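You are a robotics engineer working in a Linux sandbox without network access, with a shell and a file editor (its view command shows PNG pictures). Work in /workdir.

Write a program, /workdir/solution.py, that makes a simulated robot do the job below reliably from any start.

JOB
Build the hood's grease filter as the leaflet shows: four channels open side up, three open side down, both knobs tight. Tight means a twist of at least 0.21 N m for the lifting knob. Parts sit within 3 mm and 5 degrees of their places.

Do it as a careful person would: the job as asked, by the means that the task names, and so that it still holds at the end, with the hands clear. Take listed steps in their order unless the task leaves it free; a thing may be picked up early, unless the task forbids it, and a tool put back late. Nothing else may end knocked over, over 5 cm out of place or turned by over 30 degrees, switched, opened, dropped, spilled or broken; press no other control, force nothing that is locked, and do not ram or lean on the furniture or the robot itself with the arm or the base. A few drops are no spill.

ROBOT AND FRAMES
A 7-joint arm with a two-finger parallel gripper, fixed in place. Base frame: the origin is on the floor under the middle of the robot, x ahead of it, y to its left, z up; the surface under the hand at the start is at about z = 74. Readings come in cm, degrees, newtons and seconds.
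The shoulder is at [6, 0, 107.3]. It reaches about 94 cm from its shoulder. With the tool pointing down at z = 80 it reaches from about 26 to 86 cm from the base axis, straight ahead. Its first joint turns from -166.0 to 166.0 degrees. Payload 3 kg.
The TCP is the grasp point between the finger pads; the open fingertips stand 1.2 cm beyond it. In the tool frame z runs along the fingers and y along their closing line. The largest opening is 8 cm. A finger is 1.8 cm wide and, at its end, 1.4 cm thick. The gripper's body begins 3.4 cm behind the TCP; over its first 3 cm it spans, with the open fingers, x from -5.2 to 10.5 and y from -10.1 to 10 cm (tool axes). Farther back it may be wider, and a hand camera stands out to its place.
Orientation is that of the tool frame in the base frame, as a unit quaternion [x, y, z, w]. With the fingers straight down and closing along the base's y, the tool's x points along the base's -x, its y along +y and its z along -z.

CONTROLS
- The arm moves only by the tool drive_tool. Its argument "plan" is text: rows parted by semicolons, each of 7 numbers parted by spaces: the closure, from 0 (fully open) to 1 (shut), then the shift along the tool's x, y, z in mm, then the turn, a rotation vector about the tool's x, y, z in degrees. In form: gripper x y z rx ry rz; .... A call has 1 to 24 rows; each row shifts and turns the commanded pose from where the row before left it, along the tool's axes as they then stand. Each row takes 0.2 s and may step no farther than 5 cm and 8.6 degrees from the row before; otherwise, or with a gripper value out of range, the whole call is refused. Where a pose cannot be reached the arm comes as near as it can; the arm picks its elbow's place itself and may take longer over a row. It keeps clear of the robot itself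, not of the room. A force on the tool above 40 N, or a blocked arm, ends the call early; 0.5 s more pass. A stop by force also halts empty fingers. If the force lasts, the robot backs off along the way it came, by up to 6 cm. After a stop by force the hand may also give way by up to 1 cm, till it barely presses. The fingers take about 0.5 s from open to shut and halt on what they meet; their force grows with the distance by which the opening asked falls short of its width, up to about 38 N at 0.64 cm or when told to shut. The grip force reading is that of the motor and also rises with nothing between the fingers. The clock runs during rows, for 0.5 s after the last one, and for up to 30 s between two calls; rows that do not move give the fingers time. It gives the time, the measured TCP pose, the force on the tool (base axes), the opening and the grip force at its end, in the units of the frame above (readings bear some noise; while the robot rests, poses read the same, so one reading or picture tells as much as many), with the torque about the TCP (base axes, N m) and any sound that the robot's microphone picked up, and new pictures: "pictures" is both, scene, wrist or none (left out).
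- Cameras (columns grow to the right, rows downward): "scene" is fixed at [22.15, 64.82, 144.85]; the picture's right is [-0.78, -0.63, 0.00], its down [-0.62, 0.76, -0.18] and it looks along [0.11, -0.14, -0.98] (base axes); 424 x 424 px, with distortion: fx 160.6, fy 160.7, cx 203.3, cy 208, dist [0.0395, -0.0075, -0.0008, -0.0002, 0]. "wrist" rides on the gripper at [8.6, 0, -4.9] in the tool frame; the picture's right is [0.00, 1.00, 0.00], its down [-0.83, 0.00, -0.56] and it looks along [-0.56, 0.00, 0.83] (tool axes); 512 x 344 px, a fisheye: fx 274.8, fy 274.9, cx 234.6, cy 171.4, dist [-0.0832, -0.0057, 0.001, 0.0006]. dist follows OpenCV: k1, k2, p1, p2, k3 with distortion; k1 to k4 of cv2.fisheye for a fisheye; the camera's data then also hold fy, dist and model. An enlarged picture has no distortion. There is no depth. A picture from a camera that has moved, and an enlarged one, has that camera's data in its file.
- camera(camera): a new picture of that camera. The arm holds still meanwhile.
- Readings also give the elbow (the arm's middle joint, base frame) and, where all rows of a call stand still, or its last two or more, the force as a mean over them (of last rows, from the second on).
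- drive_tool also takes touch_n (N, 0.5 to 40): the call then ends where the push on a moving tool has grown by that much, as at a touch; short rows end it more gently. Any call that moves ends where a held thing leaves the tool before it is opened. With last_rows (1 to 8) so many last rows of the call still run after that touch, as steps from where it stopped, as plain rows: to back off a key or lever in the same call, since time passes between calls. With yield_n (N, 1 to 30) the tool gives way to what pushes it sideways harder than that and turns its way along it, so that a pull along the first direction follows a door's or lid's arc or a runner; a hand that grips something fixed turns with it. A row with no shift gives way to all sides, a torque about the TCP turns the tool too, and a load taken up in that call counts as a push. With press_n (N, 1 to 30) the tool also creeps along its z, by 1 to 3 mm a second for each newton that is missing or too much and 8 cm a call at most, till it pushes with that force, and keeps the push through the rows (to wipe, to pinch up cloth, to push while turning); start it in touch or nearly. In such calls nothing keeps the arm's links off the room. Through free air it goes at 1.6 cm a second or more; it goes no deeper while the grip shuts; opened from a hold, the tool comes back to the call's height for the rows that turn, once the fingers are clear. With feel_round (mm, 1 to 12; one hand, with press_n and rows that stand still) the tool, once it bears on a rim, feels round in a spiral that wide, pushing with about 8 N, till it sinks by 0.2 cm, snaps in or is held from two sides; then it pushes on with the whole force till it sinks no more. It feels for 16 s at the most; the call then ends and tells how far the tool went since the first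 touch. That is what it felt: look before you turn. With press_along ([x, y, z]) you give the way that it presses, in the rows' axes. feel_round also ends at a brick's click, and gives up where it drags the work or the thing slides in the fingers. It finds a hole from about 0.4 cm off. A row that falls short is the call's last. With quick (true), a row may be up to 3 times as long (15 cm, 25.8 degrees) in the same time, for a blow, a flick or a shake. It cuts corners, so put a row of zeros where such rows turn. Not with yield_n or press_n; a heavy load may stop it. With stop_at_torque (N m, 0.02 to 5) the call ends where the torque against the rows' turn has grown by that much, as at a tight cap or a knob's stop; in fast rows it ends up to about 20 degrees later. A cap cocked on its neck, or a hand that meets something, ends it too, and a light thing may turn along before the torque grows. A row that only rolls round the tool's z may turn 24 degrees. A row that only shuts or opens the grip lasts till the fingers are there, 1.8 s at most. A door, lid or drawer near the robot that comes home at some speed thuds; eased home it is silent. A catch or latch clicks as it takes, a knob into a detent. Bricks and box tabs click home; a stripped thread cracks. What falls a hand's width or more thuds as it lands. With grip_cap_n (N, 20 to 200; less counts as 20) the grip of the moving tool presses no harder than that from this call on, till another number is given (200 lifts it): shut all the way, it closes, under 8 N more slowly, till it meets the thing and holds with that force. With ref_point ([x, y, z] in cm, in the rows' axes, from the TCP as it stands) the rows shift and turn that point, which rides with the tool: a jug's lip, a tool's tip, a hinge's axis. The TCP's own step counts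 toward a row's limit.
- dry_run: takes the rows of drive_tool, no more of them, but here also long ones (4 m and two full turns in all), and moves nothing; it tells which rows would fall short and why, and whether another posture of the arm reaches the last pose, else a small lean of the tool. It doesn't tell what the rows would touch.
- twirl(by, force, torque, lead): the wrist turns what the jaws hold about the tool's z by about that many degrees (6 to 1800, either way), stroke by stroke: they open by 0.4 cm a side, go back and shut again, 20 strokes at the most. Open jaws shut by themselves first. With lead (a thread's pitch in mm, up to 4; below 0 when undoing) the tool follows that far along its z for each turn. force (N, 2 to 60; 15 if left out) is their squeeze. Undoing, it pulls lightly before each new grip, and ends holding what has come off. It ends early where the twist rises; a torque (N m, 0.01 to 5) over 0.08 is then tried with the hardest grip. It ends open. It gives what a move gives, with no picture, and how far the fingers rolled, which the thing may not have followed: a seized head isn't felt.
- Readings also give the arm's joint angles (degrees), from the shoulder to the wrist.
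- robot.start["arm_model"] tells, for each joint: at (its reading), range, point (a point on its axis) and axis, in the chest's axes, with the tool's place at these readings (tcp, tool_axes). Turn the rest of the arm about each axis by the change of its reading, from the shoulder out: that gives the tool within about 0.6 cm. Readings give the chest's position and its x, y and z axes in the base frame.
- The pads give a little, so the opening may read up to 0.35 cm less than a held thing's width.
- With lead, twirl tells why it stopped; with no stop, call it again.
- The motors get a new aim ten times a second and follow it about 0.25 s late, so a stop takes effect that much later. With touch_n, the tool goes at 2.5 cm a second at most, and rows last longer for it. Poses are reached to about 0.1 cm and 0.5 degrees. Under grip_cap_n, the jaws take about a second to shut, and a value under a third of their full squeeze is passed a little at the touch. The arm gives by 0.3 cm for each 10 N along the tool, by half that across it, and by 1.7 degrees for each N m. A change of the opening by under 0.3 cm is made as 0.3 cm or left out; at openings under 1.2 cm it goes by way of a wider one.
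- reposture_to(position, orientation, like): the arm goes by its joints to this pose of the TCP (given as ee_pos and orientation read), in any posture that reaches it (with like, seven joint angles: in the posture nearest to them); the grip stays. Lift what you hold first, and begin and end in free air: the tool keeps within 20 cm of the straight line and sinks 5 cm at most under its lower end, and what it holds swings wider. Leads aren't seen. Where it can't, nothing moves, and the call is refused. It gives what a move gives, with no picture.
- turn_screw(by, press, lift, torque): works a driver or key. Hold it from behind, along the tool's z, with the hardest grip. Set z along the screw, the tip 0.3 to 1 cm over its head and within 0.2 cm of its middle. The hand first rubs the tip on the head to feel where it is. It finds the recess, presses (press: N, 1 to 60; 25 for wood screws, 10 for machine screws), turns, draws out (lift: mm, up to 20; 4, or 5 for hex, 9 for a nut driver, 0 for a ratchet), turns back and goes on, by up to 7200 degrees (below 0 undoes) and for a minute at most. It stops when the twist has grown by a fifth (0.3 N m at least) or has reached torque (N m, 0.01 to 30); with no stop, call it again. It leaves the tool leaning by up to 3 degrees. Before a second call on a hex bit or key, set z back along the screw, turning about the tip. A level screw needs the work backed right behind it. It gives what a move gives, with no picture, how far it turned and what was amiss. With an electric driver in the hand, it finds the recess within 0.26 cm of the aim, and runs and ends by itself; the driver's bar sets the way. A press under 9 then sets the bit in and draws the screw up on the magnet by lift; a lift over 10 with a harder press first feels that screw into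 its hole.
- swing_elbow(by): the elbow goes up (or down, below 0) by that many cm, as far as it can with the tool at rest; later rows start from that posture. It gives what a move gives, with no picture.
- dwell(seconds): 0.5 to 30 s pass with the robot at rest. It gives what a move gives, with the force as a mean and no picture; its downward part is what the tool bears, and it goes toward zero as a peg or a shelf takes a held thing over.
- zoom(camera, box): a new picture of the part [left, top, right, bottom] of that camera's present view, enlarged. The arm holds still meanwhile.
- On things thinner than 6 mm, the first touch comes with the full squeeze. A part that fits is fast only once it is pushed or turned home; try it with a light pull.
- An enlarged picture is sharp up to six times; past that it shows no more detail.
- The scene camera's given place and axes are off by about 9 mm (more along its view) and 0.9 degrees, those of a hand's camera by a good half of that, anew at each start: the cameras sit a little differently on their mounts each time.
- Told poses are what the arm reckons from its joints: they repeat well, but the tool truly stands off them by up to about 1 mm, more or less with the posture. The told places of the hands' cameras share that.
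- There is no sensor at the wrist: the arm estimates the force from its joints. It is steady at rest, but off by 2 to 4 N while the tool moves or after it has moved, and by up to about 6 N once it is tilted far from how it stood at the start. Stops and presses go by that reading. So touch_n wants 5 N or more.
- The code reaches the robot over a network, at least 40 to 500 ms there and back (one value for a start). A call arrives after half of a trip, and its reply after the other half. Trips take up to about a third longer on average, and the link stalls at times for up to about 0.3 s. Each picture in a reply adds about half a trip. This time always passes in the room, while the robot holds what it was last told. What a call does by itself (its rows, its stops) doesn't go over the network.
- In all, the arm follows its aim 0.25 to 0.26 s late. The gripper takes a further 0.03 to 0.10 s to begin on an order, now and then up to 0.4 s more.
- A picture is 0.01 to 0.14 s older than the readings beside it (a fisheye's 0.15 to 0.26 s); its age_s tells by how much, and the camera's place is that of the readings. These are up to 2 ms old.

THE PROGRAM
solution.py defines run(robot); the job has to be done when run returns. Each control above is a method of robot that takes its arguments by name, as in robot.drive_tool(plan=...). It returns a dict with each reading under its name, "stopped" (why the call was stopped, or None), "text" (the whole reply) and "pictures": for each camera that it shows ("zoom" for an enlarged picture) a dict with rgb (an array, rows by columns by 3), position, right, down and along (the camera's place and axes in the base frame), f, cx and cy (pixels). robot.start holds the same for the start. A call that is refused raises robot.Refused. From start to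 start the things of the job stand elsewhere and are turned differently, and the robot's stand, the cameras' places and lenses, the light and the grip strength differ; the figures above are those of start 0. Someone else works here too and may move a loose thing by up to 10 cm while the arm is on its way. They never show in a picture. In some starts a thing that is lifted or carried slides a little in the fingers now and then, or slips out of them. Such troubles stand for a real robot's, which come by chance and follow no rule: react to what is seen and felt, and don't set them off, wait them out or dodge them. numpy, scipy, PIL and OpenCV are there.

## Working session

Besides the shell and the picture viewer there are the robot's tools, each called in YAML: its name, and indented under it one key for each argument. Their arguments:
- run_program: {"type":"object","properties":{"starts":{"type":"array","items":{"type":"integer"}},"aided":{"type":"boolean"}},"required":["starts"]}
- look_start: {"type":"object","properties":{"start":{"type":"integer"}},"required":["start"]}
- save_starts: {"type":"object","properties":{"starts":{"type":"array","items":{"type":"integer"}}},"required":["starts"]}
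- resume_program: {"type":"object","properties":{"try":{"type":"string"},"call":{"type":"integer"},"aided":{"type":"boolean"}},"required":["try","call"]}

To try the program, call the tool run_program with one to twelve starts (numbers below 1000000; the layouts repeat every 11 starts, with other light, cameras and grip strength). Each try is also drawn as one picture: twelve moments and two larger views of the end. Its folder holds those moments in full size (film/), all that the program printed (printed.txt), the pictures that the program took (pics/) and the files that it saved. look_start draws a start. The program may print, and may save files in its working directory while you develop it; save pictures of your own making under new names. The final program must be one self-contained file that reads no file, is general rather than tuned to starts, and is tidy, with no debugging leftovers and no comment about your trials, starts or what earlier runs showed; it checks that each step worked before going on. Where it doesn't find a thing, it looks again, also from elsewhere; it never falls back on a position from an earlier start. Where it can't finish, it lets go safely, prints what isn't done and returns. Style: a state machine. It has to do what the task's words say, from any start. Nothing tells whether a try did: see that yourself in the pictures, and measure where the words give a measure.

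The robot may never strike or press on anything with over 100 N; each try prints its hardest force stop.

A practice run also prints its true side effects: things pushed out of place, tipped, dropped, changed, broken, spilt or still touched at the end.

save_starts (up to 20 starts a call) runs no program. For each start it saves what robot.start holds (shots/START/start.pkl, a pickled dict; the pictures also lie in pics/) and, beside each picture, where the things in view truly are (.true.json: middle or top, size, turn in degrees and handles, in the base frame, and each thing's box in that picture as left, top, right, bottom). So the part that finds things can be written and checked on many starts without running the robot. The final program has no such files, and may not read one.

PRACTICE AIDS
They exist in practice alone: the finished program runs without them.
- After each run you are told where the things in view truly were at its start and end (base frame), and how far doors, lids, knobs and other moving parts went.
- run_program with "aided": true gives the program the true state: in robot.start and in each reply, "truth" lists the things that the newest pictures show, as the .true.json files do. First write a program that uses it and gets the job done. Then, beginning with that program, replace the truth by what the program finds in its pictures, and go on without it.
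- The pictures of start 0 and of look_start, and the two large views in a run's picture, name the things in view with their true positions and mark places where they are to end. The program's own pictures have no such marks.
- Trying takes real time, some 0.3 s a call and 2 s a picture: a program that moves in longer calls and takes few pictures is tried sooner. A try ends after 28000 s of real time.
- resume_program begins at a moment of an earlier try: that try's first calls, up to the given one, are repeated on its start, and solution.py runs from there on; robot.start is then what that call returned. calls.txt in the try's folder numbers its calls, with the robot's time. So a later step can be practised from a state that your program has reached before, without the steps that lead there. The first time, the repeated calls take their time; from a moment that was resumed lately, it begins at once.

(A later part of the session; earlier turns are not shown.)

```bash
cd /workdir; cat src/e_planning.py
```

```text
# ---------------------------------------------------------------- where the arm can go

FLIP = nudge([0, 0, 0, 180, 0, 0])
SHOULDER = np.array([6.0, 0.0, 107.3])
UPPER_ARM, FOREARM, WRIST_OFFSET, HAND_LENGTH = 32.66, 39.28, 8.8, 20.7
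PALM = [box(-2.1, 2.1, -9.8, 9.8, -6, -3.4), box(-2.1, 2.1, -10.4, 10.4, -6, -4.0), box(-5.5, 0, -1.8, 1.8, -6, -4.4),
        box(-3.5, 3.5, -10.6, 10.6, -12, -5.1), box(3.5, 10.9, -2.6, 2.6, -10, -4.8), box(-7, 7, -7, 7, -28, -7)]
CRUISE = TABLE + 10.0
STROKE = 130


def upright(x, y, z, yaw):
    return level(x, y, z, yaw) @ FLIP


def cruising(tool):
    """The pose, brought up to the height at which the hand travels."""
    return raised(tool, max(0, CRUISE - tool[2, 3]))


def azimuth(place):
    return heading(place[:2] - SHOULDER[:2])


def radius(place):
    return np.linalg.norm(place[:2] - SHOULDER[:2])


def stance(tool):
    """x, y, z, the wrist's twist from the arm's plane (45 to 405 degrees), and the lean about the tool's x and y."""
    axis = np.cross(-UP, tool[:3, 2])
    lean = axis * np.degrees(np.arccos(np.clip(-tool[2, 2], -1, 1))) / (np.linalg.norm(axis) + 1e-12)
    straight = turned(-lean) @ tool[:3, :3]
    twist = (heading(straight[:, 0]) - azimuth(tool[:3, 3]) - 45) % 360 + 45
    return np.r_[tool[:3, 3], twist, (lean @ straight)[:2]]


def tool_at(numbers):
    return upright(*numbers[:3], numbers[3] + azimuth(numbers[:2])) @ nudge([0, 0, 0, *numbers[4:], 0])


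def lookout(degrees, distance=36):
    """A pose high up and near the robot, at that azimuth."""
    return tool_at(np.r_[SHOULDER[:2] + distance * direction(np.clip(degrees, -95, 95))[:2], TABLE + 29, 180, 0, 0])


def wrist_of(tool):
    """The top of the hand and the wrist's centre, with the elbow up."""
    top = moved(tool, [0, 0, -HAND_LENGTH])
    inward = SHOULDER - top - tool[:3, 2] * ((SHOULDER - top) @ tool[:3, 2])
    return top, top + WRIST_OFFSET * inward / np.linalg.norm(inward)


def spare_reach(tool):
    """By how much (cm) the pose lies within the arm's reach and its wrist's turn."""
    twist = stance(tool)[3]
    return min(UPPER_ARM + FOREARM - 0.7 - np.linalg.norm(wrist_of(tool)[1] - SHOULDER),
               radius(tool[:3, 3]) - 28, (twist - 82) / 5, (368 - twist) / 5)


class Room:
    """The things that the hand, what it holds and the forearm have to clear from above."""

    def __init__(self, things):
        self.points = np.vstack([np.empty((0, 3))] + [moved(thing.pose, thing.shape.tops) for thing in things])
        self.berths = np.array([thing.shape.berth for thing in things for _ in thing.shape.tops])
        self.tall = self.points[self.points[:, 2] > TABLE + 9]

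    def clearance(self, tool, gap, held=None):
        """Least room (cm, 3 at most) beyond the things' berths. held is a thing posed in the tool's frame."""
        boxes = np.array(finger_boxes(gap) + PALM)
        lowest = moved(tool, [0, 0, 0])[2] + np.minimum(*(boxes * tool[2, :3]).swapaxes(0, 1)).sum(axis=1).min()
        most = 3 if lowest > TABLE + 0.1 else lowest - TABLE - 0.1
        near = (self.points[:, 2] > lowest - 5) & (np.abs(self.points - tool[:3, 3])[:, :2].max(axis=1) < 28)
        points, berths = moved(inverse(tool), self.points[near]), self.berths[near]
        boxes[:, 0, 2] = -30
        room = (box_distance(points, boxes) - berths).min(initial=most)
        if held:
            room = min(room, self.gap_to(Thing(held.shape, tool @ held.pose)))
        top, wrist = wrist_of(tool)
        way = SHOULDER + 30 * UP - wrist
        links = np.array([(top + wrist) / 2, wrist, *(wrist + way * k / np.linalg.norm(way) for k in (6, 12, 18))])
        return (np.linalg.norm(self.tall[:, None] - links, axis=2) - 10).min(initial=room)

    def gap_to(self, part):
        """Least room beside and under a part."""
        x, y, _ = part.shape.size / 2
        points = moved(inverse(part.pose), self.points)
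        return (box_distance(points, box(-x, x, -y, y, 0, 30)[None]) - self.berths).min()

    def ease(self, tool, gap):
        """Least of the spare reach and the clearance."""
        reach = spare_reach(tool)
        return min(reach, self.clearance(tool, gap)) if reach > 0 else reach

    def route(self, start, goal, gap, held=None):
        """Tool poses from start to goal, round the leaflet if need be; None if there is no clear way."""
        ends = stance(start), stance(goal)
        need = min(1.5, *(self.clearance(tool, gap, held) - 0.15 for tool in (start, goal)))
        for pulls in sorted(itertools.product((0, 7, 14, 24, 36), repeat=2), key=sum):
            for veer in (0, 40, -40) if any(pulls) else (0,):
                vias = [end - np.r_[pull * direction(azimuth(end) + s * veer), 0, 0, 0]
                        for end, pull, s in zip(ends, pulls, (1, -1))]
                for via in vias:
                    via[2] = max(via[2], min(CRUISE, max(ends[0][2], ends[1][2])))
                poses = [tool_at(numbers) for numbers in waypoints([ends[0], *vias, ends[1]])]
                if all(wrist_reaches(tool) and self.clearance(tool, gap, held) >= need for tool in poses):
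                    return poses
        return None


def wrist_reaches(tool):
    return np.linalg.norm(wrist_of(tool)[1] - SHOULDER) < UPPER_ARM + FOREARM - 0.4


def waypoints(stances):
    """Stances a short step apart along the given ones, kept away from the robot's base."""
    nearest_allowed = min(33, radius(stances[0]), radius(stances[-1]))
    for first, second in itertools.pairwise(stances):
        change = second - first
        count = max(np.linalg.norm(change[:3]) / 3.5, np.abs(change[3:]).max() / 7)
        for share in span(0, 1, 1 / max(count, 1e-9))[1:] if count > 1e-6 else ():
            numbers = first + share * change
            numbers[:3] += max(0, nearest_allowed - radius(numbers)) * direction(azimuth(numbers))
            yield numbers


# ---------------------------------------------------------------- how each part is taken and where it goes

@dataclass(frozen=True)
class Handling:
    """How the fingers deal with a part."""
    width: float  # what the opening reads while they hold it
    gap: float  # the opening with which they come and go
    height: float  # of the TCP over the part's underside
    across: tuple  # places of the TCP across the part
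    mark: float  # the feature along the part that the camera has to see; 0 for none
    entry: float  # height over the table from which it is let into its seat
    sights: tuple  # shifts of the tool (x, y) from over the seat, where the camera sees the frame beside the part
    spots: tuple  # places (along, height) on which a fingertip can press to draw it over the table


HANDLING = {
    TROUGH: Handling(0.18, 1.25, 1.6, (-1.94, 1.94), 9.55, 4.7, ((5, 0),), ((0, 0.12), (-6, 0.12), (6, 0.12))),
    CAP: Handling(3.96, 4.8, 1.6, (0,), 9.55, 4.7, ((5, 0),), ((0, 1.6), (-6, 1.6), (6, 1.6))),
    EDGEWISE: Handling(1.55, 2.6, 4.2, (0,), 0, 4.7, (), ()),
    COMB: Handling(1.3, 2.3, 1.4, (0,), 0, 4.7, ((9, 2), (9, -2)),
                   ((0, 0.5), (-6, 0.5), (6, 0.5), (-11, 1.62), (11, 1.62))),
    TOPPLED: Handling(1.52, 2.6, 1.4, (0.56,), 0, 4.7, (), ((0, 1.4), (-6, 1.4), (6, 1.4))),
    RAIL: Handling(3.57, 4.4, 1.35, (0,), 9.6, 7.0, ((5, 4.5), (5, -4.5)), ((0, 0.9), (-5, 0.9), (5, 0.9))),
    KNOB: Handling(2.89, 3.9, 1.7, (0,), 0, 7.0, ((0, 3), (0, -3)), ((0, 1.8),))}

STEPS = [[Thing(TROUGH, level(x, 0, 0.3, 90)) for x in (-9, 9, -3, 3)],
         [Thing(COMB, level(0, y, 1.9, 0)) for y in (-6, 6)],
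         [Thing(CAP, level(x, 0, 2.4, 90)) for x in (0, -6, 6)],
         [Thing(RAIL, level(0, y, 4.1, yaw)) for y, yaw in ((-10.1, 180), (10.1, 0))],
         [Thing(KNOB, level(0, y, 5.0, 0)) for y in (-10.8, 10.8)]]


def kind_of(part):
    return COMB if part.shape is TOPPLED else part.shape


def alike(shape):
    """The turns about its upright that leave the part as it is."""
    return {RAIL: (0,), KNOB: range(0, 360, 30)}.get(shape, (0, 180))


def offset(part, seat):
    """How far the ends of a part lie from where they would in the seat with that pose."""
    ends = np.outer([-0.5, 0.5], [part.shape.size[0] * (part.shape is not KNOB), 0, 0])
    return min(np.linalg.norm(moved(part.pose, ends) - moved(seat @ level(0, 0, 0, turn), ends), axis=1).max()
               for turn in alike(part.shape))


def grips(shape, eye):
    """The tool's poses in a part's frame, best first: near its middle, with its mark under the camera."""
    how = HANDLING[shape]
    places = how.mark - eye.mount[0, 3] + np.array([1.0, 0.4, 1.6]) if how.mark else [-3.0 * (shape is COMB)]
    return [level(0, 0, 0, yaw) @ upright(along, across, how.height, 0)
            for along in places for across in how.across for yaw in ((0, 180) if shape is RAIL else (0,))]


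def presses(part, room):
    """The best poses of the shut fingers on the part; they lean for more reach, or to keep off a neighbour."""
    corners = np.array(list(itertools.product((-0.9, 0.9), (-1.45, 1.45), [1.2])))
    own, options = Room([part]), []
    leans = [(0, 0), *itertools.product((8, 16, 24, 32, 40, 48), (0, 50, -50))]
    spots, twists = HANDLING[part.shape].spots, range(90, 361, 15)
    for (lean, side), (along, height), twist in itertools.product(leans, spots, twists):
        spot = moved(part.pose, [along, 0, height])
        tool = nudge([0, 0, 0, *lean * direction(azimuth(spot) - 90 + side)]) @ upright(0, 0, 0, twist + azimuth(spot))
        tips = moved(tool, corners)
        tool[:3, 3] = spot - tips[tips[:, 2] < tips[:, 2].min() + 0.1].mean(axis=0)
        if (spare_reach(cruising(tool)) > 0 and spare_reach(tool) > 0.5 and own.clearance(raised(tool, 0.3), 0) > 0
                and (ease := room.ease(tool, 0)) > 0.2):
            options.append(((lean + abs(along)) / 10 + (abs(side) + abs(twist - 200)) / 200 - min(ease, 2), tool))
    return [tool for _, tool in sorted(options, key=lambda option: option[0])[:20]]


def tippings(part, room):
    """Poses of the shut fingers on a comb that lies on its side, leaning so as to bear on the rim of its underside."""
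    tools = [part.pose @ nudge([along, -0.25, height, 18, 0, 0]) @ upright(0, 0, 1.2, yaw)
             for along, height in HANDLING[TOPPLED].spots for yaw in range(0, 360, 90)]
    return [tool for tool in tools if spare_reach(cruising(tool)) > 0 and room.ease(tool, 0) > 0.2]


def rescue_grips(shape):
    """(cost, grip, roll, width, opening) for many grips on a part. The tool comes rolled by that much from square."""
    how = HANDLING[shape]
    holds = [(across, how.width, how.gap) for across in how.across] + [(0, 3.96, 4.8)] * (shape is TROUGH)
    teeth = (-3, 3, -10, 10)
    places = {KNOB: (0,), COMB: teeth, TOPPLED: teeth}.get(shape, (0, -2.5, 2.5, -5, 5, -8.3, 8.3))
    yaws, angles = alike(KNOB if shape is KNOB else CAP), (0, 12, -12, 24, -24)
    for (across, width, gap), along, yaw, lift, roll, pitch in itertools.product(holds, places, yaws, (0, 0.35),
                                                                                 angles, angles):
        sines = np.abs(np.sin(np.radians([roll, pitch])))
        tips = how.height - 1.2 + lift + 0.9 * sines[1]
        if tips + width / 2 * sines[0] < shape.size[2] - 0.35:
            grip = upright(along, across, tips, yaw) @ nudge([0, 0, 0, 0, pitch, 0]) @ level(0, 0, -1.2, 0)
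            cost = abs(along) / 5 + 2 * lift + abs(roll) / 15 + abs(pitch) / 25
            yield cost, grip, roll, width, gap + 0.2 + 2.4 * sines[0]


def as_tipped(part, shape):
    """A channel on its side as the flat one that it becomes when it is tilted past its balance and let go."""
    side, tilt = (1, 38) if shape is CAP else (-1, 25)
    return Thing(shape, part.pose @ nudge([0, 0.8 * side, 0, tilt * side, 0, 0]) @ level(0, 2 * side, 0, 0))


def failures(tool, tried):
    return sum(np.linalg.norm(tool[:3, 3] - place) < 1.5 for place in tried)


def backed_off(tool):
    """The pose from which the tool comes in along its own axis."""
    return tool @ level(0, 0, -max(4, (tool[2, 3] - CRUISE) / tool[2, 2]), 0)


def best_rescue(part, room, tried):
    """The grip, the tool's pose, the width held and the opening for taking a part however it lies, or None.

    Nothing else may come between the fingers, and the places that were tried in vain come last.
    """
    options = []
    for cost, grip, roll, width, gap in rescue_grips(part.shape):
        tool = part.pose @ grip @ level(0, 0, 1.2, 0) @ nudge([0, 0, 0, roll, 0, 0]) @ level(0, 0, -1.2, 0)
        _, _, _, twist, *lean = stance(tool)
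        if (np.hypot(*lean) < 35 and spare_reach(backed_off(tool)) > 0 and (ease := room.ease(tool, gap)) > -0.3
                and room.clearance(tool, width) > -0.3):
            cost += np.hypot(*lean) / 40 + abs(twist - 220) / 200 - 5 * min(ease, 0.4) + failures(tool, tried)
            options.append((cost, grip, tool, width, gap))
    return min(options, key=lambda option: option[0])[1:] if options else None


@dataclass
class Plan:
    """A part, turned by spin, the grip on it, and its seat, turned by turn; no seat if it is only put down."""
    part: Thing
    spin: float
    grip: np.ndarray
    seat: Thing = None
    turn: float = 0
    tight: bool = False  # whether a knob has reached its twist

    @property
    def origin(self):
        return Thing(self.part.shape, self.part.pose @ level(0, 0, 0, self.spin))


class Bench:
    """What is known of the things on the table, and the plans that follow from it."""

    def __init__(self, eye):
        self.eye, self.frame, self.leaflet = eye, None, None
        self.outline = np.empty((0, 2))  # of the part of the table that is known to be there
        self.loose = []  # parts on the table
        self.filled = []  # seats
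        self.blanks = []  # places at which a close look found nothing
        self.tried = []  # places at which the fingers have gone for a part in vain, since one was last seated

    def fill(self, seat):
        self.filled.append(seat)
        self.frame, self.tried = Thing(assembled(self.filled), self.frame.pose), []

    def things(self, but=None):
        return [thing for thing in (self.frame, self.leaflet, *self.loose) if thing and thing is not but]

    def trust(self, part):
        """The part's margin, less something for each time that a close look found nothing at its place."""
        return part.margin - 0.15 * sum(np.linalg.norm(part.place - blank) < 2.5 for blank in self.blanks)

    def wanted(self, shape):
        """The surest loose parts of that shape, as many as there are empty seats for them."""
        count = sum(seat.shape is shape and seat not in self.filled for step in STEPS for seat in step)
        parts = [part for part in self.loose if kind_of(part) is shape and self.trust(part) > 0]
        return sorted(parts, key=self.trust, reverse=True)[:count]

    def open_seats(self):
        """The empty seats of the leaflet's first unfinished step."""
        return next((seats for step in STEPS if (seats := [seat for seat in step if seat not in self.filled])), [])

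    def widen(self):
        """Notes that the table reaches at least as far as the things that stand on it."""
        parts = [part for shape in HANDLING for part in self.wanted(shape)]
        points = [moved(thing.pose, thing.shape.cloud)[:, :2] for thing in (self.frame, self.leaflet, *parts)]
        self.outline = cv2.convexHull(np.vstack([self.outline, *points]).astype(np.float32))[:, 0]

    def inset(self, place):
        """How far the place lies within the table's known outline."""
        return cv2.pointPolygonTest(self.outline, tuple(place[:2]), True)

    def on_table(self, part):
        return min(map(self.inset, moved(part.pose, np.outer([-0.3, 0.3], [part.shape.size[0], 0, 0])))) > -1

    def seatings(self):
        """For each grip on the part that is due: (cost, grip, seat, turn) of its best way into a seat, if any."""
        seats, room, options = self.open_seats(), Room([Thing(FRAME, self.frame.pose), self.leaflet]), []
        for grip in grips(seats[0].shape, self.eye):
            ways = []
            for (rank, seat), turn in itertools.product(enumerate(seats), alike(seats[0].shape)):
                tool = self.frame.pose @ seat.pose @ level(0, 0, 0, turn) @ grip
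                if (ease := room.ease(tool, HANDLING[seat.shape].gap)) > 0:
                    ways.append((rank + abs(stance(tool)[3] - 220) / 200 - min(ease, 0.5), grip, seat, turn))
            options += [min(ways, key=lambda way: way[0])] if ways else []
        return options

    def plans(self, part, room, seatings, least=0.0):
        """(cost, plan) for each way of taking the part as it lies with at least that much room to spare."""
        for (rank, (cost, grip, seat, turn)), spin in itertools.product(enumerate(seatings), alike(part.shape)):
            tool = part.pose @ level(0, 0, 0, spin) @ grip
            if (failed := failures(tool, self.tried)) < 2 and (ease := room.ease(tool, HANDLING[part.shape].gap)) > least:
                cost += rank / 50 + abs(stance(tool)[3] - 220) / 200 - 4 * min(ease, 0.6) + 2 * failed
                yield cost, Plan(part, spin, grip, seat, turn)

    def due_parts(self):
        return self.wanted(self.open_seats()[0].shape)

    def best_plan(self):
        """The best way to seat one of the parts that are due, else to lift one so as to lay it down better."""
        shape = self.open_seats()[0].shape
        parts = [part for part in self.due_parts() if part.shape is shape]
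        for seatings in (self.seatings(), [(0, grip, None, 0) for grip in grips(shape, self.eye)]):
            options = [option for part in parts for option in self.plans(part, Room(self.things(part)), seatings)]
            if options:
                return min(options, key=lambda option: option[0])[1]
        return None

    def slides(self, part, room):
        """The free ways of the part over the table, shortest first, each as a list of shifts."""
        least = min(0.2, room.gap_to(part) - 0.05)
        ways, seen = [[(0, 0)]], {(0, 0)}
        for way in ways:
            for dx, dy in ((1, 0), (0, 1), (-1, 0), (0, -1), (1, 1), (-1, 1), (-1, -1), (1, -1)):
                cell = (way[-1][0] + dx, way[-1][1] + dy)
                if cell not in seen and len(way) < 14:
                    seen.add(cell)
                    shifts = [level(1.7 * x, 1.7 * y, 0, 0) for x, y in way[1:] + [cell]]
                    after = Thing(part.shape, shifts[-1] @ part.pose)
                    if self.on_table(after) and room.gap_to(after) > least:
                        ways.append(way + [cell])
                        yield shifts

    def best_draw(self, part):
        """A pose in which to press on the part and the shifts that bring it to where it can be taken, or None.

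        A comb that lies on its side is only drawn a little towards its underside, which tips it upright.
        """
        room = Room(self.things(part))
        if part.shape is TOPPLED and (tools := tippings(part, room)):
            return tools[0], [pose_of(-way * part.pose[:3, 1]) for way in span(0.1, 1.4, 0.1)]
        tools, seatings = presses(part, room), self.seatings()
        for obstacles in (room, Room([self.frame, self.leaflet])) if tools else ():
            for shifts in self.slides(part, obstacles):
                if any(self.plans(Thing(part.shape, shifts[-1] @ part.pose), obstacles, seatings, 0.9)):
                    for tool in tools:
                        if all(obstacles.ease(shift @ tool, 0) > 0.1 for shift in shifts[::-1]):
                            return tool, shifts
        return None

    def stroke_start(self, place):
        """The pose of the tool, at that place, from which the wrist has most room for a stroke."""
        room = Room([self.leaflet, *self.loose])
        handiest = 290 if radius(place) > 36 else 220  # close in, the elbow has to stay in the arm's plane

        def worth(start):
            tools = [tool_at(np.r_[place, twist, 0, 0]) for twist in span(start - STROKE, start, 13)]
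            return min(1.0, *(room.ease(tool, 4.5) for tool in tools)) - abs(start - handiest) / 500

        return tool_at(np.r_[place, max(range(220, 361, 10), key=worth), 0, 0])

    def parking(self, held, gap, near):
        """A free place for the held part from which it can be taken well, or None.

        It is near the given place, and if possible well away from the table's edge and from the robot.
        """
        room, seatings = Room(self.things()), self.seatings()
        grid = itertools.product(*(span(low, high, 3) for low, high in zip(self.outline.min(0), self.outline.max(0))))
        for x, y in sorted(grid, key=lambda place: np.linalg.norm(place - near[:2])
                           + 20 * (self.inset(place) < 4) + 20 * (radius(place) < 38)):
            for yaw in range(0, 360, 30):
                part = Thing(held.shape, level(x, y, TABLE, yaw))
                if not self.on_table(part) or np.abs(moved(inverse(self.frame.pose), part.place)[:2]).max() < 13:
                    continue
                tool = part.pose @ inverse(held.pose)
                tool = raised(tool, max(0.3, TABLE + 1.5 - tool[2, 3]))  # the fingertips may reach the table first
                if (room.gap_to(part) > 1.5 and room.ease(tool, gap) > 0.8
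                        and any(self.plans(part, room, seatings, 0.8))):
                    return part
        return None
```

```bash
cd /workdir; cat src/g_job.py; cat dev/drops3.py
```

```text
# ---------------------------------------------------------------- the job

State = enum.Enum('State', 'FIND_FRAME CALIBRATE SURVEY CHOOSE DRAW_OUT PICK CARRY INSERT TIGHTEN VERIFY SEARCH '
                           'RESCUE REGRIP PUT_DOWN FINISH END')
PATIENCE = 12
CALIBRATION_STANCES = ((180, 19, 4.5, 9), (180, 19, 4.5, -9), (135, 11, 1, 0), (90, 19, 4.5, 0), (225, 11, 1, 0),
                       (270, 19, 4.5, 9), (270, 19, 4.5, -9), (315, 11, 1, 0), (360, 19, 4.5, 0))
SEARCH_STANCES = ((90, 19, 4.5, 0), (180, 19, 4.5, 9), (180, 19, 4.5, -9), (270, 19, 4.5, 9), (270, 19, 4.5, -9),
                  (360, 19, 4.5, 0))


class Job:
    """The state machine. Each state is the method of that name, and returns the state that comes next."""

    def __init__(self, robot):
        self.arm = Arm(robot)
        self.bench = Bench(self.arm.eye)
        self.views = []  # of the last sweep
        self.plan = None
        self.held = None  # the part in the fingers, posed in the tool's frame
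        self.stray = None  # a part that fell or sits askew, where it was last known to be
        self.setbacks = 0  # since a part was last seated
        self.attempts = 0  # to seat the part since it was picked up
        self.searches = 0  # in vain, for the part that is due

    def run(self, state=State.FIND_FRAME):
        while state is not State.END:
            log('==', state.name, len(self.bench.filled)) #D
            try:
                state = getattr(self, state.name.lower())()
            except self.arm.robot.Refused as refusal:
                print(f'A move was refused: {refusal}')
                log('REFUSED', refusal) #D
                self.arm.aim, self.setbacks = self.arm.tool, self.setbacks + 4
                restart = State.SURVEY if len(self.bench.outline) else State.FIND_FRAME
                state = State.END if state is State.FINISH else restart
            if self.setbacks > PATIENCE and state is not State.END:
                state = State.FINISH

    def setback(self, what, state):
        """Lifts the hand clear after something went wrong; returns the state to go on with."""
        pass #D
        print(what) #F
        log('SETBACK', what) #D
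        self.setbacks += 1
        self.rise(look=False)
        return state

    # ------------------------------------------------------------ moves and looks that the states share

    def cross(self, goal, opening=None, look=False):
        """Goes over the things to the pose; returns False if there is no way, or the move was stopped."""
        arm = self.arm
        poses = Room(self.bench.things()).route(arm.aim, goal, max(arm.gap, opening or 0), self.held)
        if poses is None: log('NO ROUTE', stance(goal)) #D
        return poses is not None and arm.follow(poses, opening, look=look)

    def untwist(self, towards):
        """Straightens the arm high over the table, facing that pose; returns whether it could."""
        pose = lookout(azimuth(towards[:3, 3]))
        log('untwist', self.arm.reply['joint angles']) #D
        return self.cross(pose) and self.arm.tool[2, 3] > TABLE + 22 and self.arm.untwist(pose)

    def travel(self, goal, opening=None, look=True):
        """Crosses to the pose, straightening the arm on the way if need be; returns whether it got there."""
        if self.arm.twisted() and not self.held:
            self.untwist(goal)
        if not self.cross(goal, opening, look):
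            return False
        return not self.arm.cramped(goal) or (self.untwist(goal) and self.cross(goal, opening, look)
                                              and not self.arm.cramped(goal))

    def rise(self, look=True):
        if self.arm.aim[2, 3] < CRUISE - 0.1:
            self.arm.go(raised(self.arm.aim, 1.5), step=0.25, rest=0)
            self.arm.go(cruising(self.arm.aim), look=look)

    def look(self):
        """A view of the room, without what the held part covers."""
        view = self.arm.look()
        if self.held:
            view.hide(self.in_hand())
        return view

    def sweep(self, azimuths, distance=36):
        """Views from high up, along an arc round the robot."""
        opening = None if self.held else 8.0
        views = [self.look() for degrees in azimuths if self.travel(lookout(degrees, distance), opening)]
        return views or [self.look()]

    def circle(self, place, stances):
        """Views of a place on the table from those of the stances (twist, height, shift x, y) that have room."""
        room = Room(self.bench.things())
        poses = [tool_at(np.r_[place[:2], TABLE + height, twist, 0, 0]) @ level(x, y, 0, 0)
                 for twist, height, x, y in stances]
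        return [self.look() for pose in poses if room.ease(pose, 8.0) > 0 and self.travel(pose, 8.0)]

    def holding(self):
        return self.arm.gap > 0.1

    def holding_square(self):
        return abs(self.arm.gap - HANDLING[self.held.shape].width) < 0.12

    def release_gap(self):
        return max(1.25, self.arm.gap + 0.85)

    def in_hand(self):
        return Thing(self.held.shape, self.arm.tool @ self.held.pose)

    def measure_held(self):
        view = self.arm.look()
        part = in_fingers(self.in_hand(), view)
        log('held', (inverse(self.plan.grip), inverse(view.tool) @ part.pose), support(part, [view])) #D
        self.held = Thing(part.shape, inverse(view.tool) @ part.pose)

    def astray(self, part, what):
        """A setback after which that part has to be searched for."""
        self.stray, self.held = part, None
        return self.setback(what, State.SEARCH)

    def lost(self):
        log('LOST', self.arm.tool, inverse(self.bench.frame.pose) @ self.arm.tool, self.arm.reply['stopped']) #D
        return self.astray(self.in_hand(), f'The {self.held.shape.name} slipped out of the fingers.')

    def let_go(self):
        self.held = None
        self.arm.grip(self.release_gap())

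    def seated(self):
        self.bench.fill(self.plan.seat)
        self.setbacks, self.searches, self.stray = 0, 0, None
        return State.CHOOSE

    def look_again(self, part):
        """Updates a loose part from the present view; returns it, or None if it isn't there."""
        bench, along = self.bench, max(2.5, part.shape.size[0] / 2)
        seen = identify(part, [self.look()], bench.things(part), along, 1.5, 9, loyalty=0.1)
        log('again', seen.shape.name, (part.pose, seen.pose), seen.margin) #D
        bench.loose.remove(part)
        if seen.margin <= min(0, 0.58 - seen.shape.least):
            bench.blanks.append(part.place)
            return None
        seen.margin = max(seen.margin, 0.02)
        bench.loose.append(seen)
        return seen

    def seat_pose(self):
        """Where the part of the plan is to go."""
        return self.bench.frame.pose @ self.plan.seat.pose @ level(0, 0, 0, self.plan.turn)

    # ------------------------------------------------------------ the states

    def find_frame(self):
        """Looks round for the frame, and for the leaflet that stands behind it."""
        bench, start, self.views = self.bench, tool_pose(self.arm.robot.start)[:3, 3], []
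        for offsets in ((-25, 0, 25), (50, 75, -50, -75)):
            self.views += self.sweep(azimuth(start) + np.array(offsets) + 5 * self.setbacks)
            bench.frame = find_frame(self.views, Thing(FRAME, pose_of(start)))
            bench.leaflet = bench.frame and find_leaflet(self.views, bench.frame)
            if bench.leaflet:
                return State.CALIBRATE
        return self.setback('The frame or the leaflet is not in sight.', State.FIND_FRAME)

    def calibrate(self):
        """Looks at the frame from all sides, to learn how the camera sits on the hand."""
        eye, bench = self.arm.eye, self.bench
        views = self.circle(bench.frame.place, CALIBRATION_STANCES)
        frame = calibrate(bench.frame, views + nearest(self.views, bench.frame.place, 3))
        log('calibrated', frame and frame.pose, len(views), (eye.told, eye.mount), frame and [support(frame, [v]) for v in views]) #D
        if not frame:
            eye.mount = eye.told
            return self.setback('The views of the frame disagree.', State.FIND_FRAME)
        bench.frame = frame
        return State.SURVEY

    def survey(self):
        """Looks over the table for the frame, the leaflet and the loose parts; from elsewhere after a vain search."""
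        bench = self.bench
        distance, shift, width = ((36, 0, 50), (46, 8, 60), (34, -8, 75))[self.searches % 3]
        self.views = self.sweep(azimuth(bench.frame.place) + shift + span(-width, width, 25), distance)
        if support(bench.frame, nearest(self.views, bench.frame.place, 2) or [self.look()]) < 0.45:
            log('FRAME MOVED', support(bench.frame, nearest(self.views, bench.frame.place, 2))) #D
            frame = find_frame(self.views, bench.frame)
            if not frame:
                self.searches += 1
                return self.setback('The frame is not in sight.', State.SURVEY)
            bench.frame = refine(frame, nearest(self.views, frame.place, 3))
        if self.held:
            return State.CARRY if self.plan.seat and self.attempts < 3 else State.PUT_DOWN
        bench.leaflet = find_leaflet(self.views, bench.frame) or bench.leaflet
        bench.loose = find_parts(self.views, [bench.frame, bench.leaflet])
        log('parts', support(bench.frame, nearest(self.views, bench.frame.place, 2)), *[f'{p.shape.name[-5:]}{p.place[:2].round(1)}{p.margin:.2f}' for p in bench.loose]) #D
        bench.widen()
        return State.CHOOSE

    def choose(self):
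        """Picks the next part in the leaflet's order, and the way to take it."""
        bench = self.bench
        if not bench.open_seats():
            return State.FINISH
        if self.stray and len(bench.due_parts()) < len(bench.open_seats()):
            return State.SEARCH
        if not bench.due_parts():
            self.searches, bench.blanks = self.searches + 1, []
            return self.setback(f'No {bench.open_seats()[0].shape.name} is in sight.', State.SURVEY)
        self.plan, self.attempts = bench.best_plan(), 0
        return State.PICK if self.plan else State.DRAW_OUT

    def draw_out(self):
        """Presses a fingertip on a part that can't be taken where it lies, and draws it to where it can."""
        arm, bench = self.arm, self.bench
        for part in bench.due_parts():
            if draw := bench.best_draw(part):
                break
        else:
            self.searches += 1
            return self.setback('No part that is due can be reached.', State.SURVEY)
        tool, shifts = draw
        log('draw', part.shape.name, stance(tool), len(shifts), shifts[-1][:3, 3]) #D
        if not self.travel(cruising(tool), 0.0):
            return self.setback(f'The way to the {part.shape.name} is blocked.', State.SURVEY)
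        seen = self.look_again(part)
        if not seen:
            return self.setback(f'The {part.shape.name} is not where it was.', State.SURVEY)
        if seen.shape is not part.shape or abs(turn_of(inverse(part.pose) @ seen.pose)[2]) > 20:
            return self.setback(f'The {part.shape.name} lies otherwise than it seemed.', State.CHOOSE)
        tool = level(*(seen.place - part.place), 0) @ tool
        if not arm.lower(arm.aim[2, 3] - tool[2, 3] - 2, step=0.4):
            arm.settle(raised(tool, 2), 0.15)
            arm.lower(2.6, step=0.25)
        log('pressed', arm.tool[2, 3] - tool[2, 3], arm.reply['wrist_force']) #D
        if abs(arm.tool[2, 3] - tool[2, 3]) > 0.5:
            return self.setback(f'The fingertip did not come down on the {part.shape.name}.', State.SURVEY)
        start = arm.tool
        arm.follow([shift @ arm.aim for shift in shifts], step=0.6, press_n=7, press_along=list(-UP @ arm.tool[:3, :3]))
        log('drawn', arm.tool[2, 3] - tool[2, 3], arm.reply['wrist_force'], arm.reply['stopped']) #D
        arm.aim, seen.pose = arm.tool, level(*(arm.tool - start)[:2, 3], 0, 0) @ seen.pose
        self.setbacks += 0.5
        self.rise()
        if seen.shape is TOPPLED:
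            bench.loose.remove(seen)
            self.stray = Thing(COMB, seen.pose)
            return State.SEARCH
        if not self.look_again(seen):
            return self.setback(f'The {part.shape.name} did not follow the finger.', State.SURVEY)
        return State.CHOOSE

    def pick(self):
        """Comes down on the part, looking at it from two heights, and takes it."""
        arm, bench, plan = self.arm, self.bench, self.plan
        part, shape, gap = plan.part, plan.part.shape, HANDLING[plan.part.shape].gap
        spin = level(0, 0, 0, plan.spin)
        tool = part.pose @ spin @ plan.grip
        if not self.travel(cruising(tool), gap):
            bench.tried.append(tool[:3, 3])
            return self.setback(f'The way to the {shape.name} is blocked.', State.SURVEY)
        for height in (3.5, 0):
            before, part = part, self.look_again(part)
            if not part:
                return self.setback(f'The {shape.name} is not where it was.', State.SURVEY)
            tool = part.pose @ spin @ plan.grip
            if (part.shape is not shape or abs(turn_of(inverse(plan.part.pose) @ part.pose)[2]) > 20
                    or np.linalg.norm(part.place - before.place) > 1 + height
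                    or Room(bench.things(part)).ease(tool, gap) < -0.1):
                return self.setback(f'The {shape.name} lies otherwise than it seemed.', State.CHOOSE)
            arm.settle(raised(tool, arm.aim[2, 3] - tool[2, 3]), 0.15 if height else 0.06)
            touched = arm.lower(arm.aim[2, 3] - tool[2, 3] - height, step=0.4 if height else 0.25, look=height > 0)
            if touched and arm.tool[2, 3] > tool[2, 3] + 0.25:
                bench.loose.remove(part)
                bench.tried.append(tool[:3, 3])
                return self.astray(part, f'The fingers met something over the {shape.name}.')
        bench.loose.remove(part)
        plan.part, self.held = part, Thing(shape, inverse(arm.tool) @ part.pose @ spin)
        arm.grip(0.0)
        log('gripped', arm.gap, arm.reply['grasp_force'], (inverse(self.plan.grip), self.held.pose)) #D
        if not self.holding_square():
            arm.grip(gap)
            bench.tried.append(tool[:3, 3])
            return self.astray(part, f'The fingers missed the {shape.name}.')
        self.rise()
        if not self.holding():
            return self.lost()
        self.measure_held()
        return State.CARRY if plan.seat else State.PUT_DOWN

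    def carry(self):
        """Brings the part over its seat, and there looks at it and at the frame together."""
        bench, how, views = self.bench, HANDLING[self.held.shape], []
        tool = cruising(self.seat_pose() @ self.plan.grip)
        if spare_reach(self.seat_pose() @ self.plan.grip) < -0.2 or self.attempts >= 3 or not self.holding_square():
            return State.PUT_DOWN
        for shifts in (how.sights, [(0, 0)]):
            for x, y in () if views else shifts:
                arrived = self.travel(tool @ level(x, y, 0, 0))
                if not self.holding():
                    return self.lost()
                if arrived:
                    self.measure_held()
                    views.append(self.look())
        self.attempts += 1
        if not views:
            return self.setback('The way to the frame is blocked.', State.SURVEY)
        frame = refine(followed(bench.frame, views), views, loose=(0.3, 0.3, 0, 0, 0, 1))
        log('frame', (bench.frame.pose, frame.pose), [support(frame, [view]) for view in views]) #D
        if support(frame, views) < 0.45:
            return self.setback('The frame is not where it was.', State.SURVEY)
        bench.frame = frame
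        return State.INSERT

    def insert(self):
        """Lets the part down into its seat, feeling for it if the part comes to rest on a rim."""
        arm, shape, seat = self.arm, self.held.shape, self.seat_pose()
        tool, depth = seat @ inverse(self.held.pose), HANDLING[shape].entry - self.plan.seat.place[2]
        low, high = np.sort([tool[2, 3], (seat @ self.plan.grip)[2, 3]])
        if shape is KNOB:  # it only has to be well onto its stud
            low, high = low + 0.5, tool[2, 3] + 0.85
        arm.go(cruising(tool), rest=0)
        if self.holding() and not arm.lower(CRUISE - tool[2, 3] - depth, step=0.4):
            arm.settle(raised(tool, depth), 0.045, shape.size[0])
            if self.holding():
                arm.lower(depth + 0.9, step=0.2)
        log('inserted', shape.name, self.plan.seat.place, arm.tool[2, 3] - low, high - low, (tool, arm.tool), arm.reply['wrist_force']) #D
        rim = 0.55 if self.attempts == 1 else 0.3  # a part that is nearly in is first lifted and set in anew
        for least, spiral in ((0.3, {}), (rim, {'feel_round': 3}), (rim, {'feel_round': 3})):
            if self.holding() and least < arm.tool[2, 3] - high < depth + 0.3:
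                arm.press(**spiral)
                log('FELT' if spiral else 'PRESSED', arm.tool[2, 3] - high, (tool, arm.tool)) #D
        if not self.holding():
            return self.lost()
        if not low - 0.5 < arm.tool[2, 3] < high + 0.3:
            self.arm.look() #D
            return self.setback(f'The {shape.name} did not go in.', State.CARRY)
        if shape is KNOB:
            return State.TIGHTEN
        self.let_go()
        return State.VERIFY

    def tighten(self):
        """Screws the knob down, one stroke of the wrist at a time, until the twist is reached twice running."""
        arm, self.held, stops, squeeze = self.arm, None, 0, 15
        start = self.bench.stroke_start(np.r_[arm.tool[:2, 3], (self.seat_pose() @ self.plan.grip)[2, 3]])
        for _ in range(30):
            stop = arm.twirl(np.clip(stance(arm.aim)[3] - 90, 10, STROKE), squeeze)
            stops, squeeze = (stops + 1, 35) if 'torque' in stop else (0, squeeze)
            if stops == 2:
                self.plan.tight = True
                return State.VERIFY
            if (stop and not stops) or arm.gap < HANDLING[KNOB].gap - 0.3:
                break
            if np.linalg.norm(drift := (arm.tool - start)[:2, 3]) > 0.35:  # the stroke has pulled the frame along
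                log('pull back', drift) #D
                arm.grip(0.0)
                arm.go(level(*-drift, 0, 0) @ arm.aim, step=0.2)
                arm.grip(4.5)
            if not (arm.roll(stance(arm.aim)[3] - stance(start)[3]) and arm.go(start, step=0.3, rest=1, touch_n=10)):
                break
        arm.grip(HANDLING[KNOB].gap)
        return self.astray(Thing(KNOB, self.seat_pose()), 'The knob does not get tight.')

    def verify(self):
        """Looks from two sides whether the part that was let go sits in its seat."""
        shape = self.plan.seat.shape
        self.rise()
        over, views = self.arm.aim, [self.look()]
        if any(self.cross(over @ level(3, y, -3, 0), look=True) for y in (6, -6)):
            views.append(self.look())
        old = self.bench.frame #D
        frame = self.bench.frame = followed(self.bench.frame, views, [Thing(shape, self.seat_pose())])
        if old is not frame: log('PUSHED', (old.pose, frame.pose)) #D
        target = Thing(shape, self.seat_pose())
        play = (0.1, 0.1, 0.3, 0, 0, 0) if shape is KNOB else (0.2, 0.3, 0.3, 3, 2, 2)
        part = refine(target, views, [frame], play, (0.4, 0.2, 0.1))
        log('verify', len(views), (target.pose, part.pose), offset(part, target.pose), support(part, views, [frame])) #D
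        if offset(part, target.pose) > 0.5 or support(part, views, [frame]) < 0.4:
            return self.astray(target, f'The {shape.name} does not seem to sit in its seat.')
        return self.seated()

    def search(self):
        """Looks from all sides for the stray part, and tells whether it is in its seat, on the table or askew."""
        bench, seat = self.bench, self.plan and self.plan.seat
        views = self.circle(self.stray.place + 2 * self.searches * direction(135 * self.searches), SEARCH_STANCES)
        old = bench.frame #D
        if views and np.linalg.norm(bench.frame.place - self.stray.place) < 20:
            bench.frame = followed(bench.frame, views)
        if old is not bench.frame: log('PUSHED', (old.pose, bench.frame.pose)) #D
        for other in bench.loose if views else ():
            if np.linalg.norm(other.place - self.stray.place) < 25:
                other.pose = refine(other, views, [bench.frame], (0.5, 0.5, 0, 0, 0, 2)).pose
        part = views and find_stray(self.stray, views, bench.things())
        if not part or (part.margin < SURE and not self.searches):
            self.searches += 1
            return self.setback(f'The {self.stray.shape.name} is not in sight.', State.SURVEY)
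        log('found', part.shape.name, part.pose, inverse(bench.frame.pose) @ part.pose, part.margin, len(views)) #D
        self.stray = part
        if seat and part.shape is seat.shape is KNOB:
            if np.linalg.norm(part.place - self.seat_pose()[:3, 3] - 0.3 * UP) < 1.1:
                return self.seated() if self.plan.tight else State.REGRIP
        elif seat and part.shape is seat.shape and offset(part, self.seat_pose()) < 0.45:
            return self.seated()
        if part.shape is EDGEWISE or not lies_flat(part) or overlap(part, bench.frame) > 0.5:
            return State.RESCUE
        bench.loose.append(Thing(part.shape, level(*part.place[:2], TABLE, heading(part.pose[:, 0])), 0.2))
        self.stray = None
        return State.CHOOSE

    def rescue(self):
        """Takes the stray part from where it has come to rest, and lifts it clear."""
        arm, part = self.arm, self.stray
        way = best_rescue(part, Room(self.bench.things()), self.bench.tried)
        if not way:
            self.searches += 1
            return self.setback(f'The fingers have no room at the {part.shape.name}.', State.SURVEY)
        grip, tool, width, gap = way
        log('rescue', stance(tool), grip, gap, Room(self.bench.things()).ease(tool, gap)) #D
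        self.bench.tried.append(tool[:3, 3])
        if not self.travel(backed_off(tool), gap, look=False):
            return self.setback(f'The way to the {part.shape.name} is blocked.', State.SEARCH)
        arm.settle(backed_off(tool), 0.08)
        arm.go(tool, step=0.25, touch_n=7)
        log('reached', (tool, arm.tool), arm.reply['wrist_force']) #D
        if np.linalg.norm(arm.miss(tool)[0]) < 0.5:
            arm.grip(0.0)
        log('rescue grip', arm.gap, arm.reply['wrist_force']) #D
        if not self.holding() or arm.gap > width + 0.25:
            arm.grip(gap)
            arm.go(backed_off(tool), step=0.5)
            return self.setback(f'The fingers missed the {part.shape.name}.', State.SURVEY)
        if part.shape is EDGEWISE:
            part = as_tipped(part, self.bench.open_seats()[0].shape)
            grip = inverse(part.pose) @ self.stray.pose @ grip
        self.held, self.stray, self.plan = Thing(part.shape, inverse(grip)), None, Plan(part, 0, grip)
        if arm.go(raised(arm.aim, 1.5), step=0.25, rest=0) and arm.go(raised(arm.aim, 6), step=1, rest=0):
            lifted = self.in_hand()
            arm.go(cruising(level(*lifted.place, heading(lifted.pose[:, 0])) @ grip), look=True)
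        return State.PUT_DOWN if self.holding() else self.lost()

    def regrip(self):
        """Comes down again on a knob that stands on its stud."""
        arm, tool = self.arm, self.bench.stroke_start(self.stray.place + HANDLING[KNOB].height * UP)
        if not self.travel(cruising(tool), HANDLING[KNOB].gap, look=False):
            return self.setback('The way to the knob is blocked.', State.SEARCH)
        arm.settle(cruising(tool), 0.06)
        if arm.lower(CRUISE - tool[2, 3], step=0.25) and arm.tool[2, 3] > tool[2, 3] + 0.5:
            return self.setback('The fingers met something over the knob.', State.SEARCH)
        return State.TIGHTEN

    def put_down(self):
        """Lays the held part on a free place of the table, from which it can be taken afresh."""
        arm, bench = self.arm, self.bench
        part = bench.parking(self.held, self.release_gap(), arm.tool[:3, 3]) or self.plan.origin
        tool = part.pose @ inverse(self.held.pose)
        log('park', part.pose) #D
        touched = (self.travel(cruising(tool), look=False)
                   and (arm.lower(arm.aim[2, 3] - tool[2, 3] - 2) or arm.lower(3.6, step=0.2)))
        log('parked', (tool, arm.tool), arm.gap) #D
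        if not self.holding():
            return self.lost()
        bench.loose.append(Thing(part.shape, part.pose, 0.1))
        if not touched or arm.tool[2, 3] - tool[2, 3] > 1.2:
            return self.setback(f'The {part.shape.name} did not come down on the table.', State.PUT_DOWN)
        self.let_go()
        arm.go(arm.aim @ level(0, 0, -2, 0), step=0.25, rest=0)
        self.rise(look=False)
        self.setbacks += 0.5
        return State.CHOOSE

    def finish(self):
        """Lays down what is still held, takes the hand clear, and tells what isn't done."""
        arm, bench = self.arm, self.bench
        for _ in range(3):
            if self.held:
                self.put_down()
        if self.held:  # back to where it came from
            self.travel(cruising(self.plan.origin.pose @ self.plan.grip), look=False)
            if arm.lower(arm.aim[2, 3] - TABLE, step=0.25):
                self.let_go()
        self.rise(look=False)
        if bench.frame:
            self.travel(tool_at(np.r_[bench.frame.place + 19 * UP, 180, 0, 0]) @ level(6, 0, 0, 0), 8.0)
        missing = [seat.shape.name for step in STEPS for seat in step if seat not in bench.filled]
        print('Not fitted: ' + ', '.join(missing) if missing else 'The filter is built and both knobs are tight.')
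        return State.END


def run(robot):
    robot = Recorder(robot) #D
    try: #D
        Job(robot).run() #D
    finally: #D
        robot.save() #D
    return #D
    Job(robot).run()

SEED = 5; NDROP = 4
class Dropper(Job):
    def cross(self, goal, opening=None, look=False):
        n = len(self.bench.filled)
        if self.held and self.plan.seat and n in self.drops and self.holding():
            self.drops.remove(n); arm = self.arm
            poses = Room(self.bench.things()).route(arm.aim, goal, arm.gap, self.held)
            if poses:
                k = int(np.clip(self.rng.uniform(0.3, 1.15), 0, 1) * len(poses))
                if k: arm.follow(poses[:k], rest=0)
                log('DROP', self.held.shape.name, inverse(self.bench.frame.pose) @ self.in_hand().pose)
                arm.grip(arm.gap + 1.5); arm.grip(0.0)
                return False
        return Job.cross(self, goal, opening, look)
    def choose(self):
        return State.FINISH if len(self.bench.filled) == 11 else Job.choose(self)
    def search(self):
        a = len(CALLS); s = Job.search(self)
        T = {str((t['name'], t['centre'], t['tilt'], t['yaw'])) for c in CALLS[a:][-2:] for t in c[2].get('truth', []) if t.get('tilt', 0) > 2 and t['name'] != 'leaflet'}
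        log('truth', *T)
        return s
def run(robot):
    robot = Recorder(robot); job = Dropper(robot)
    job.rng = np.random.default_rng([SEED, int(abs(robot.start['ee_pos'][0]) * 100)]); job.drops = list(job.rng.choice(11, NDROP, replace=False))
    try: job.run()
    finally: robot.save()
```

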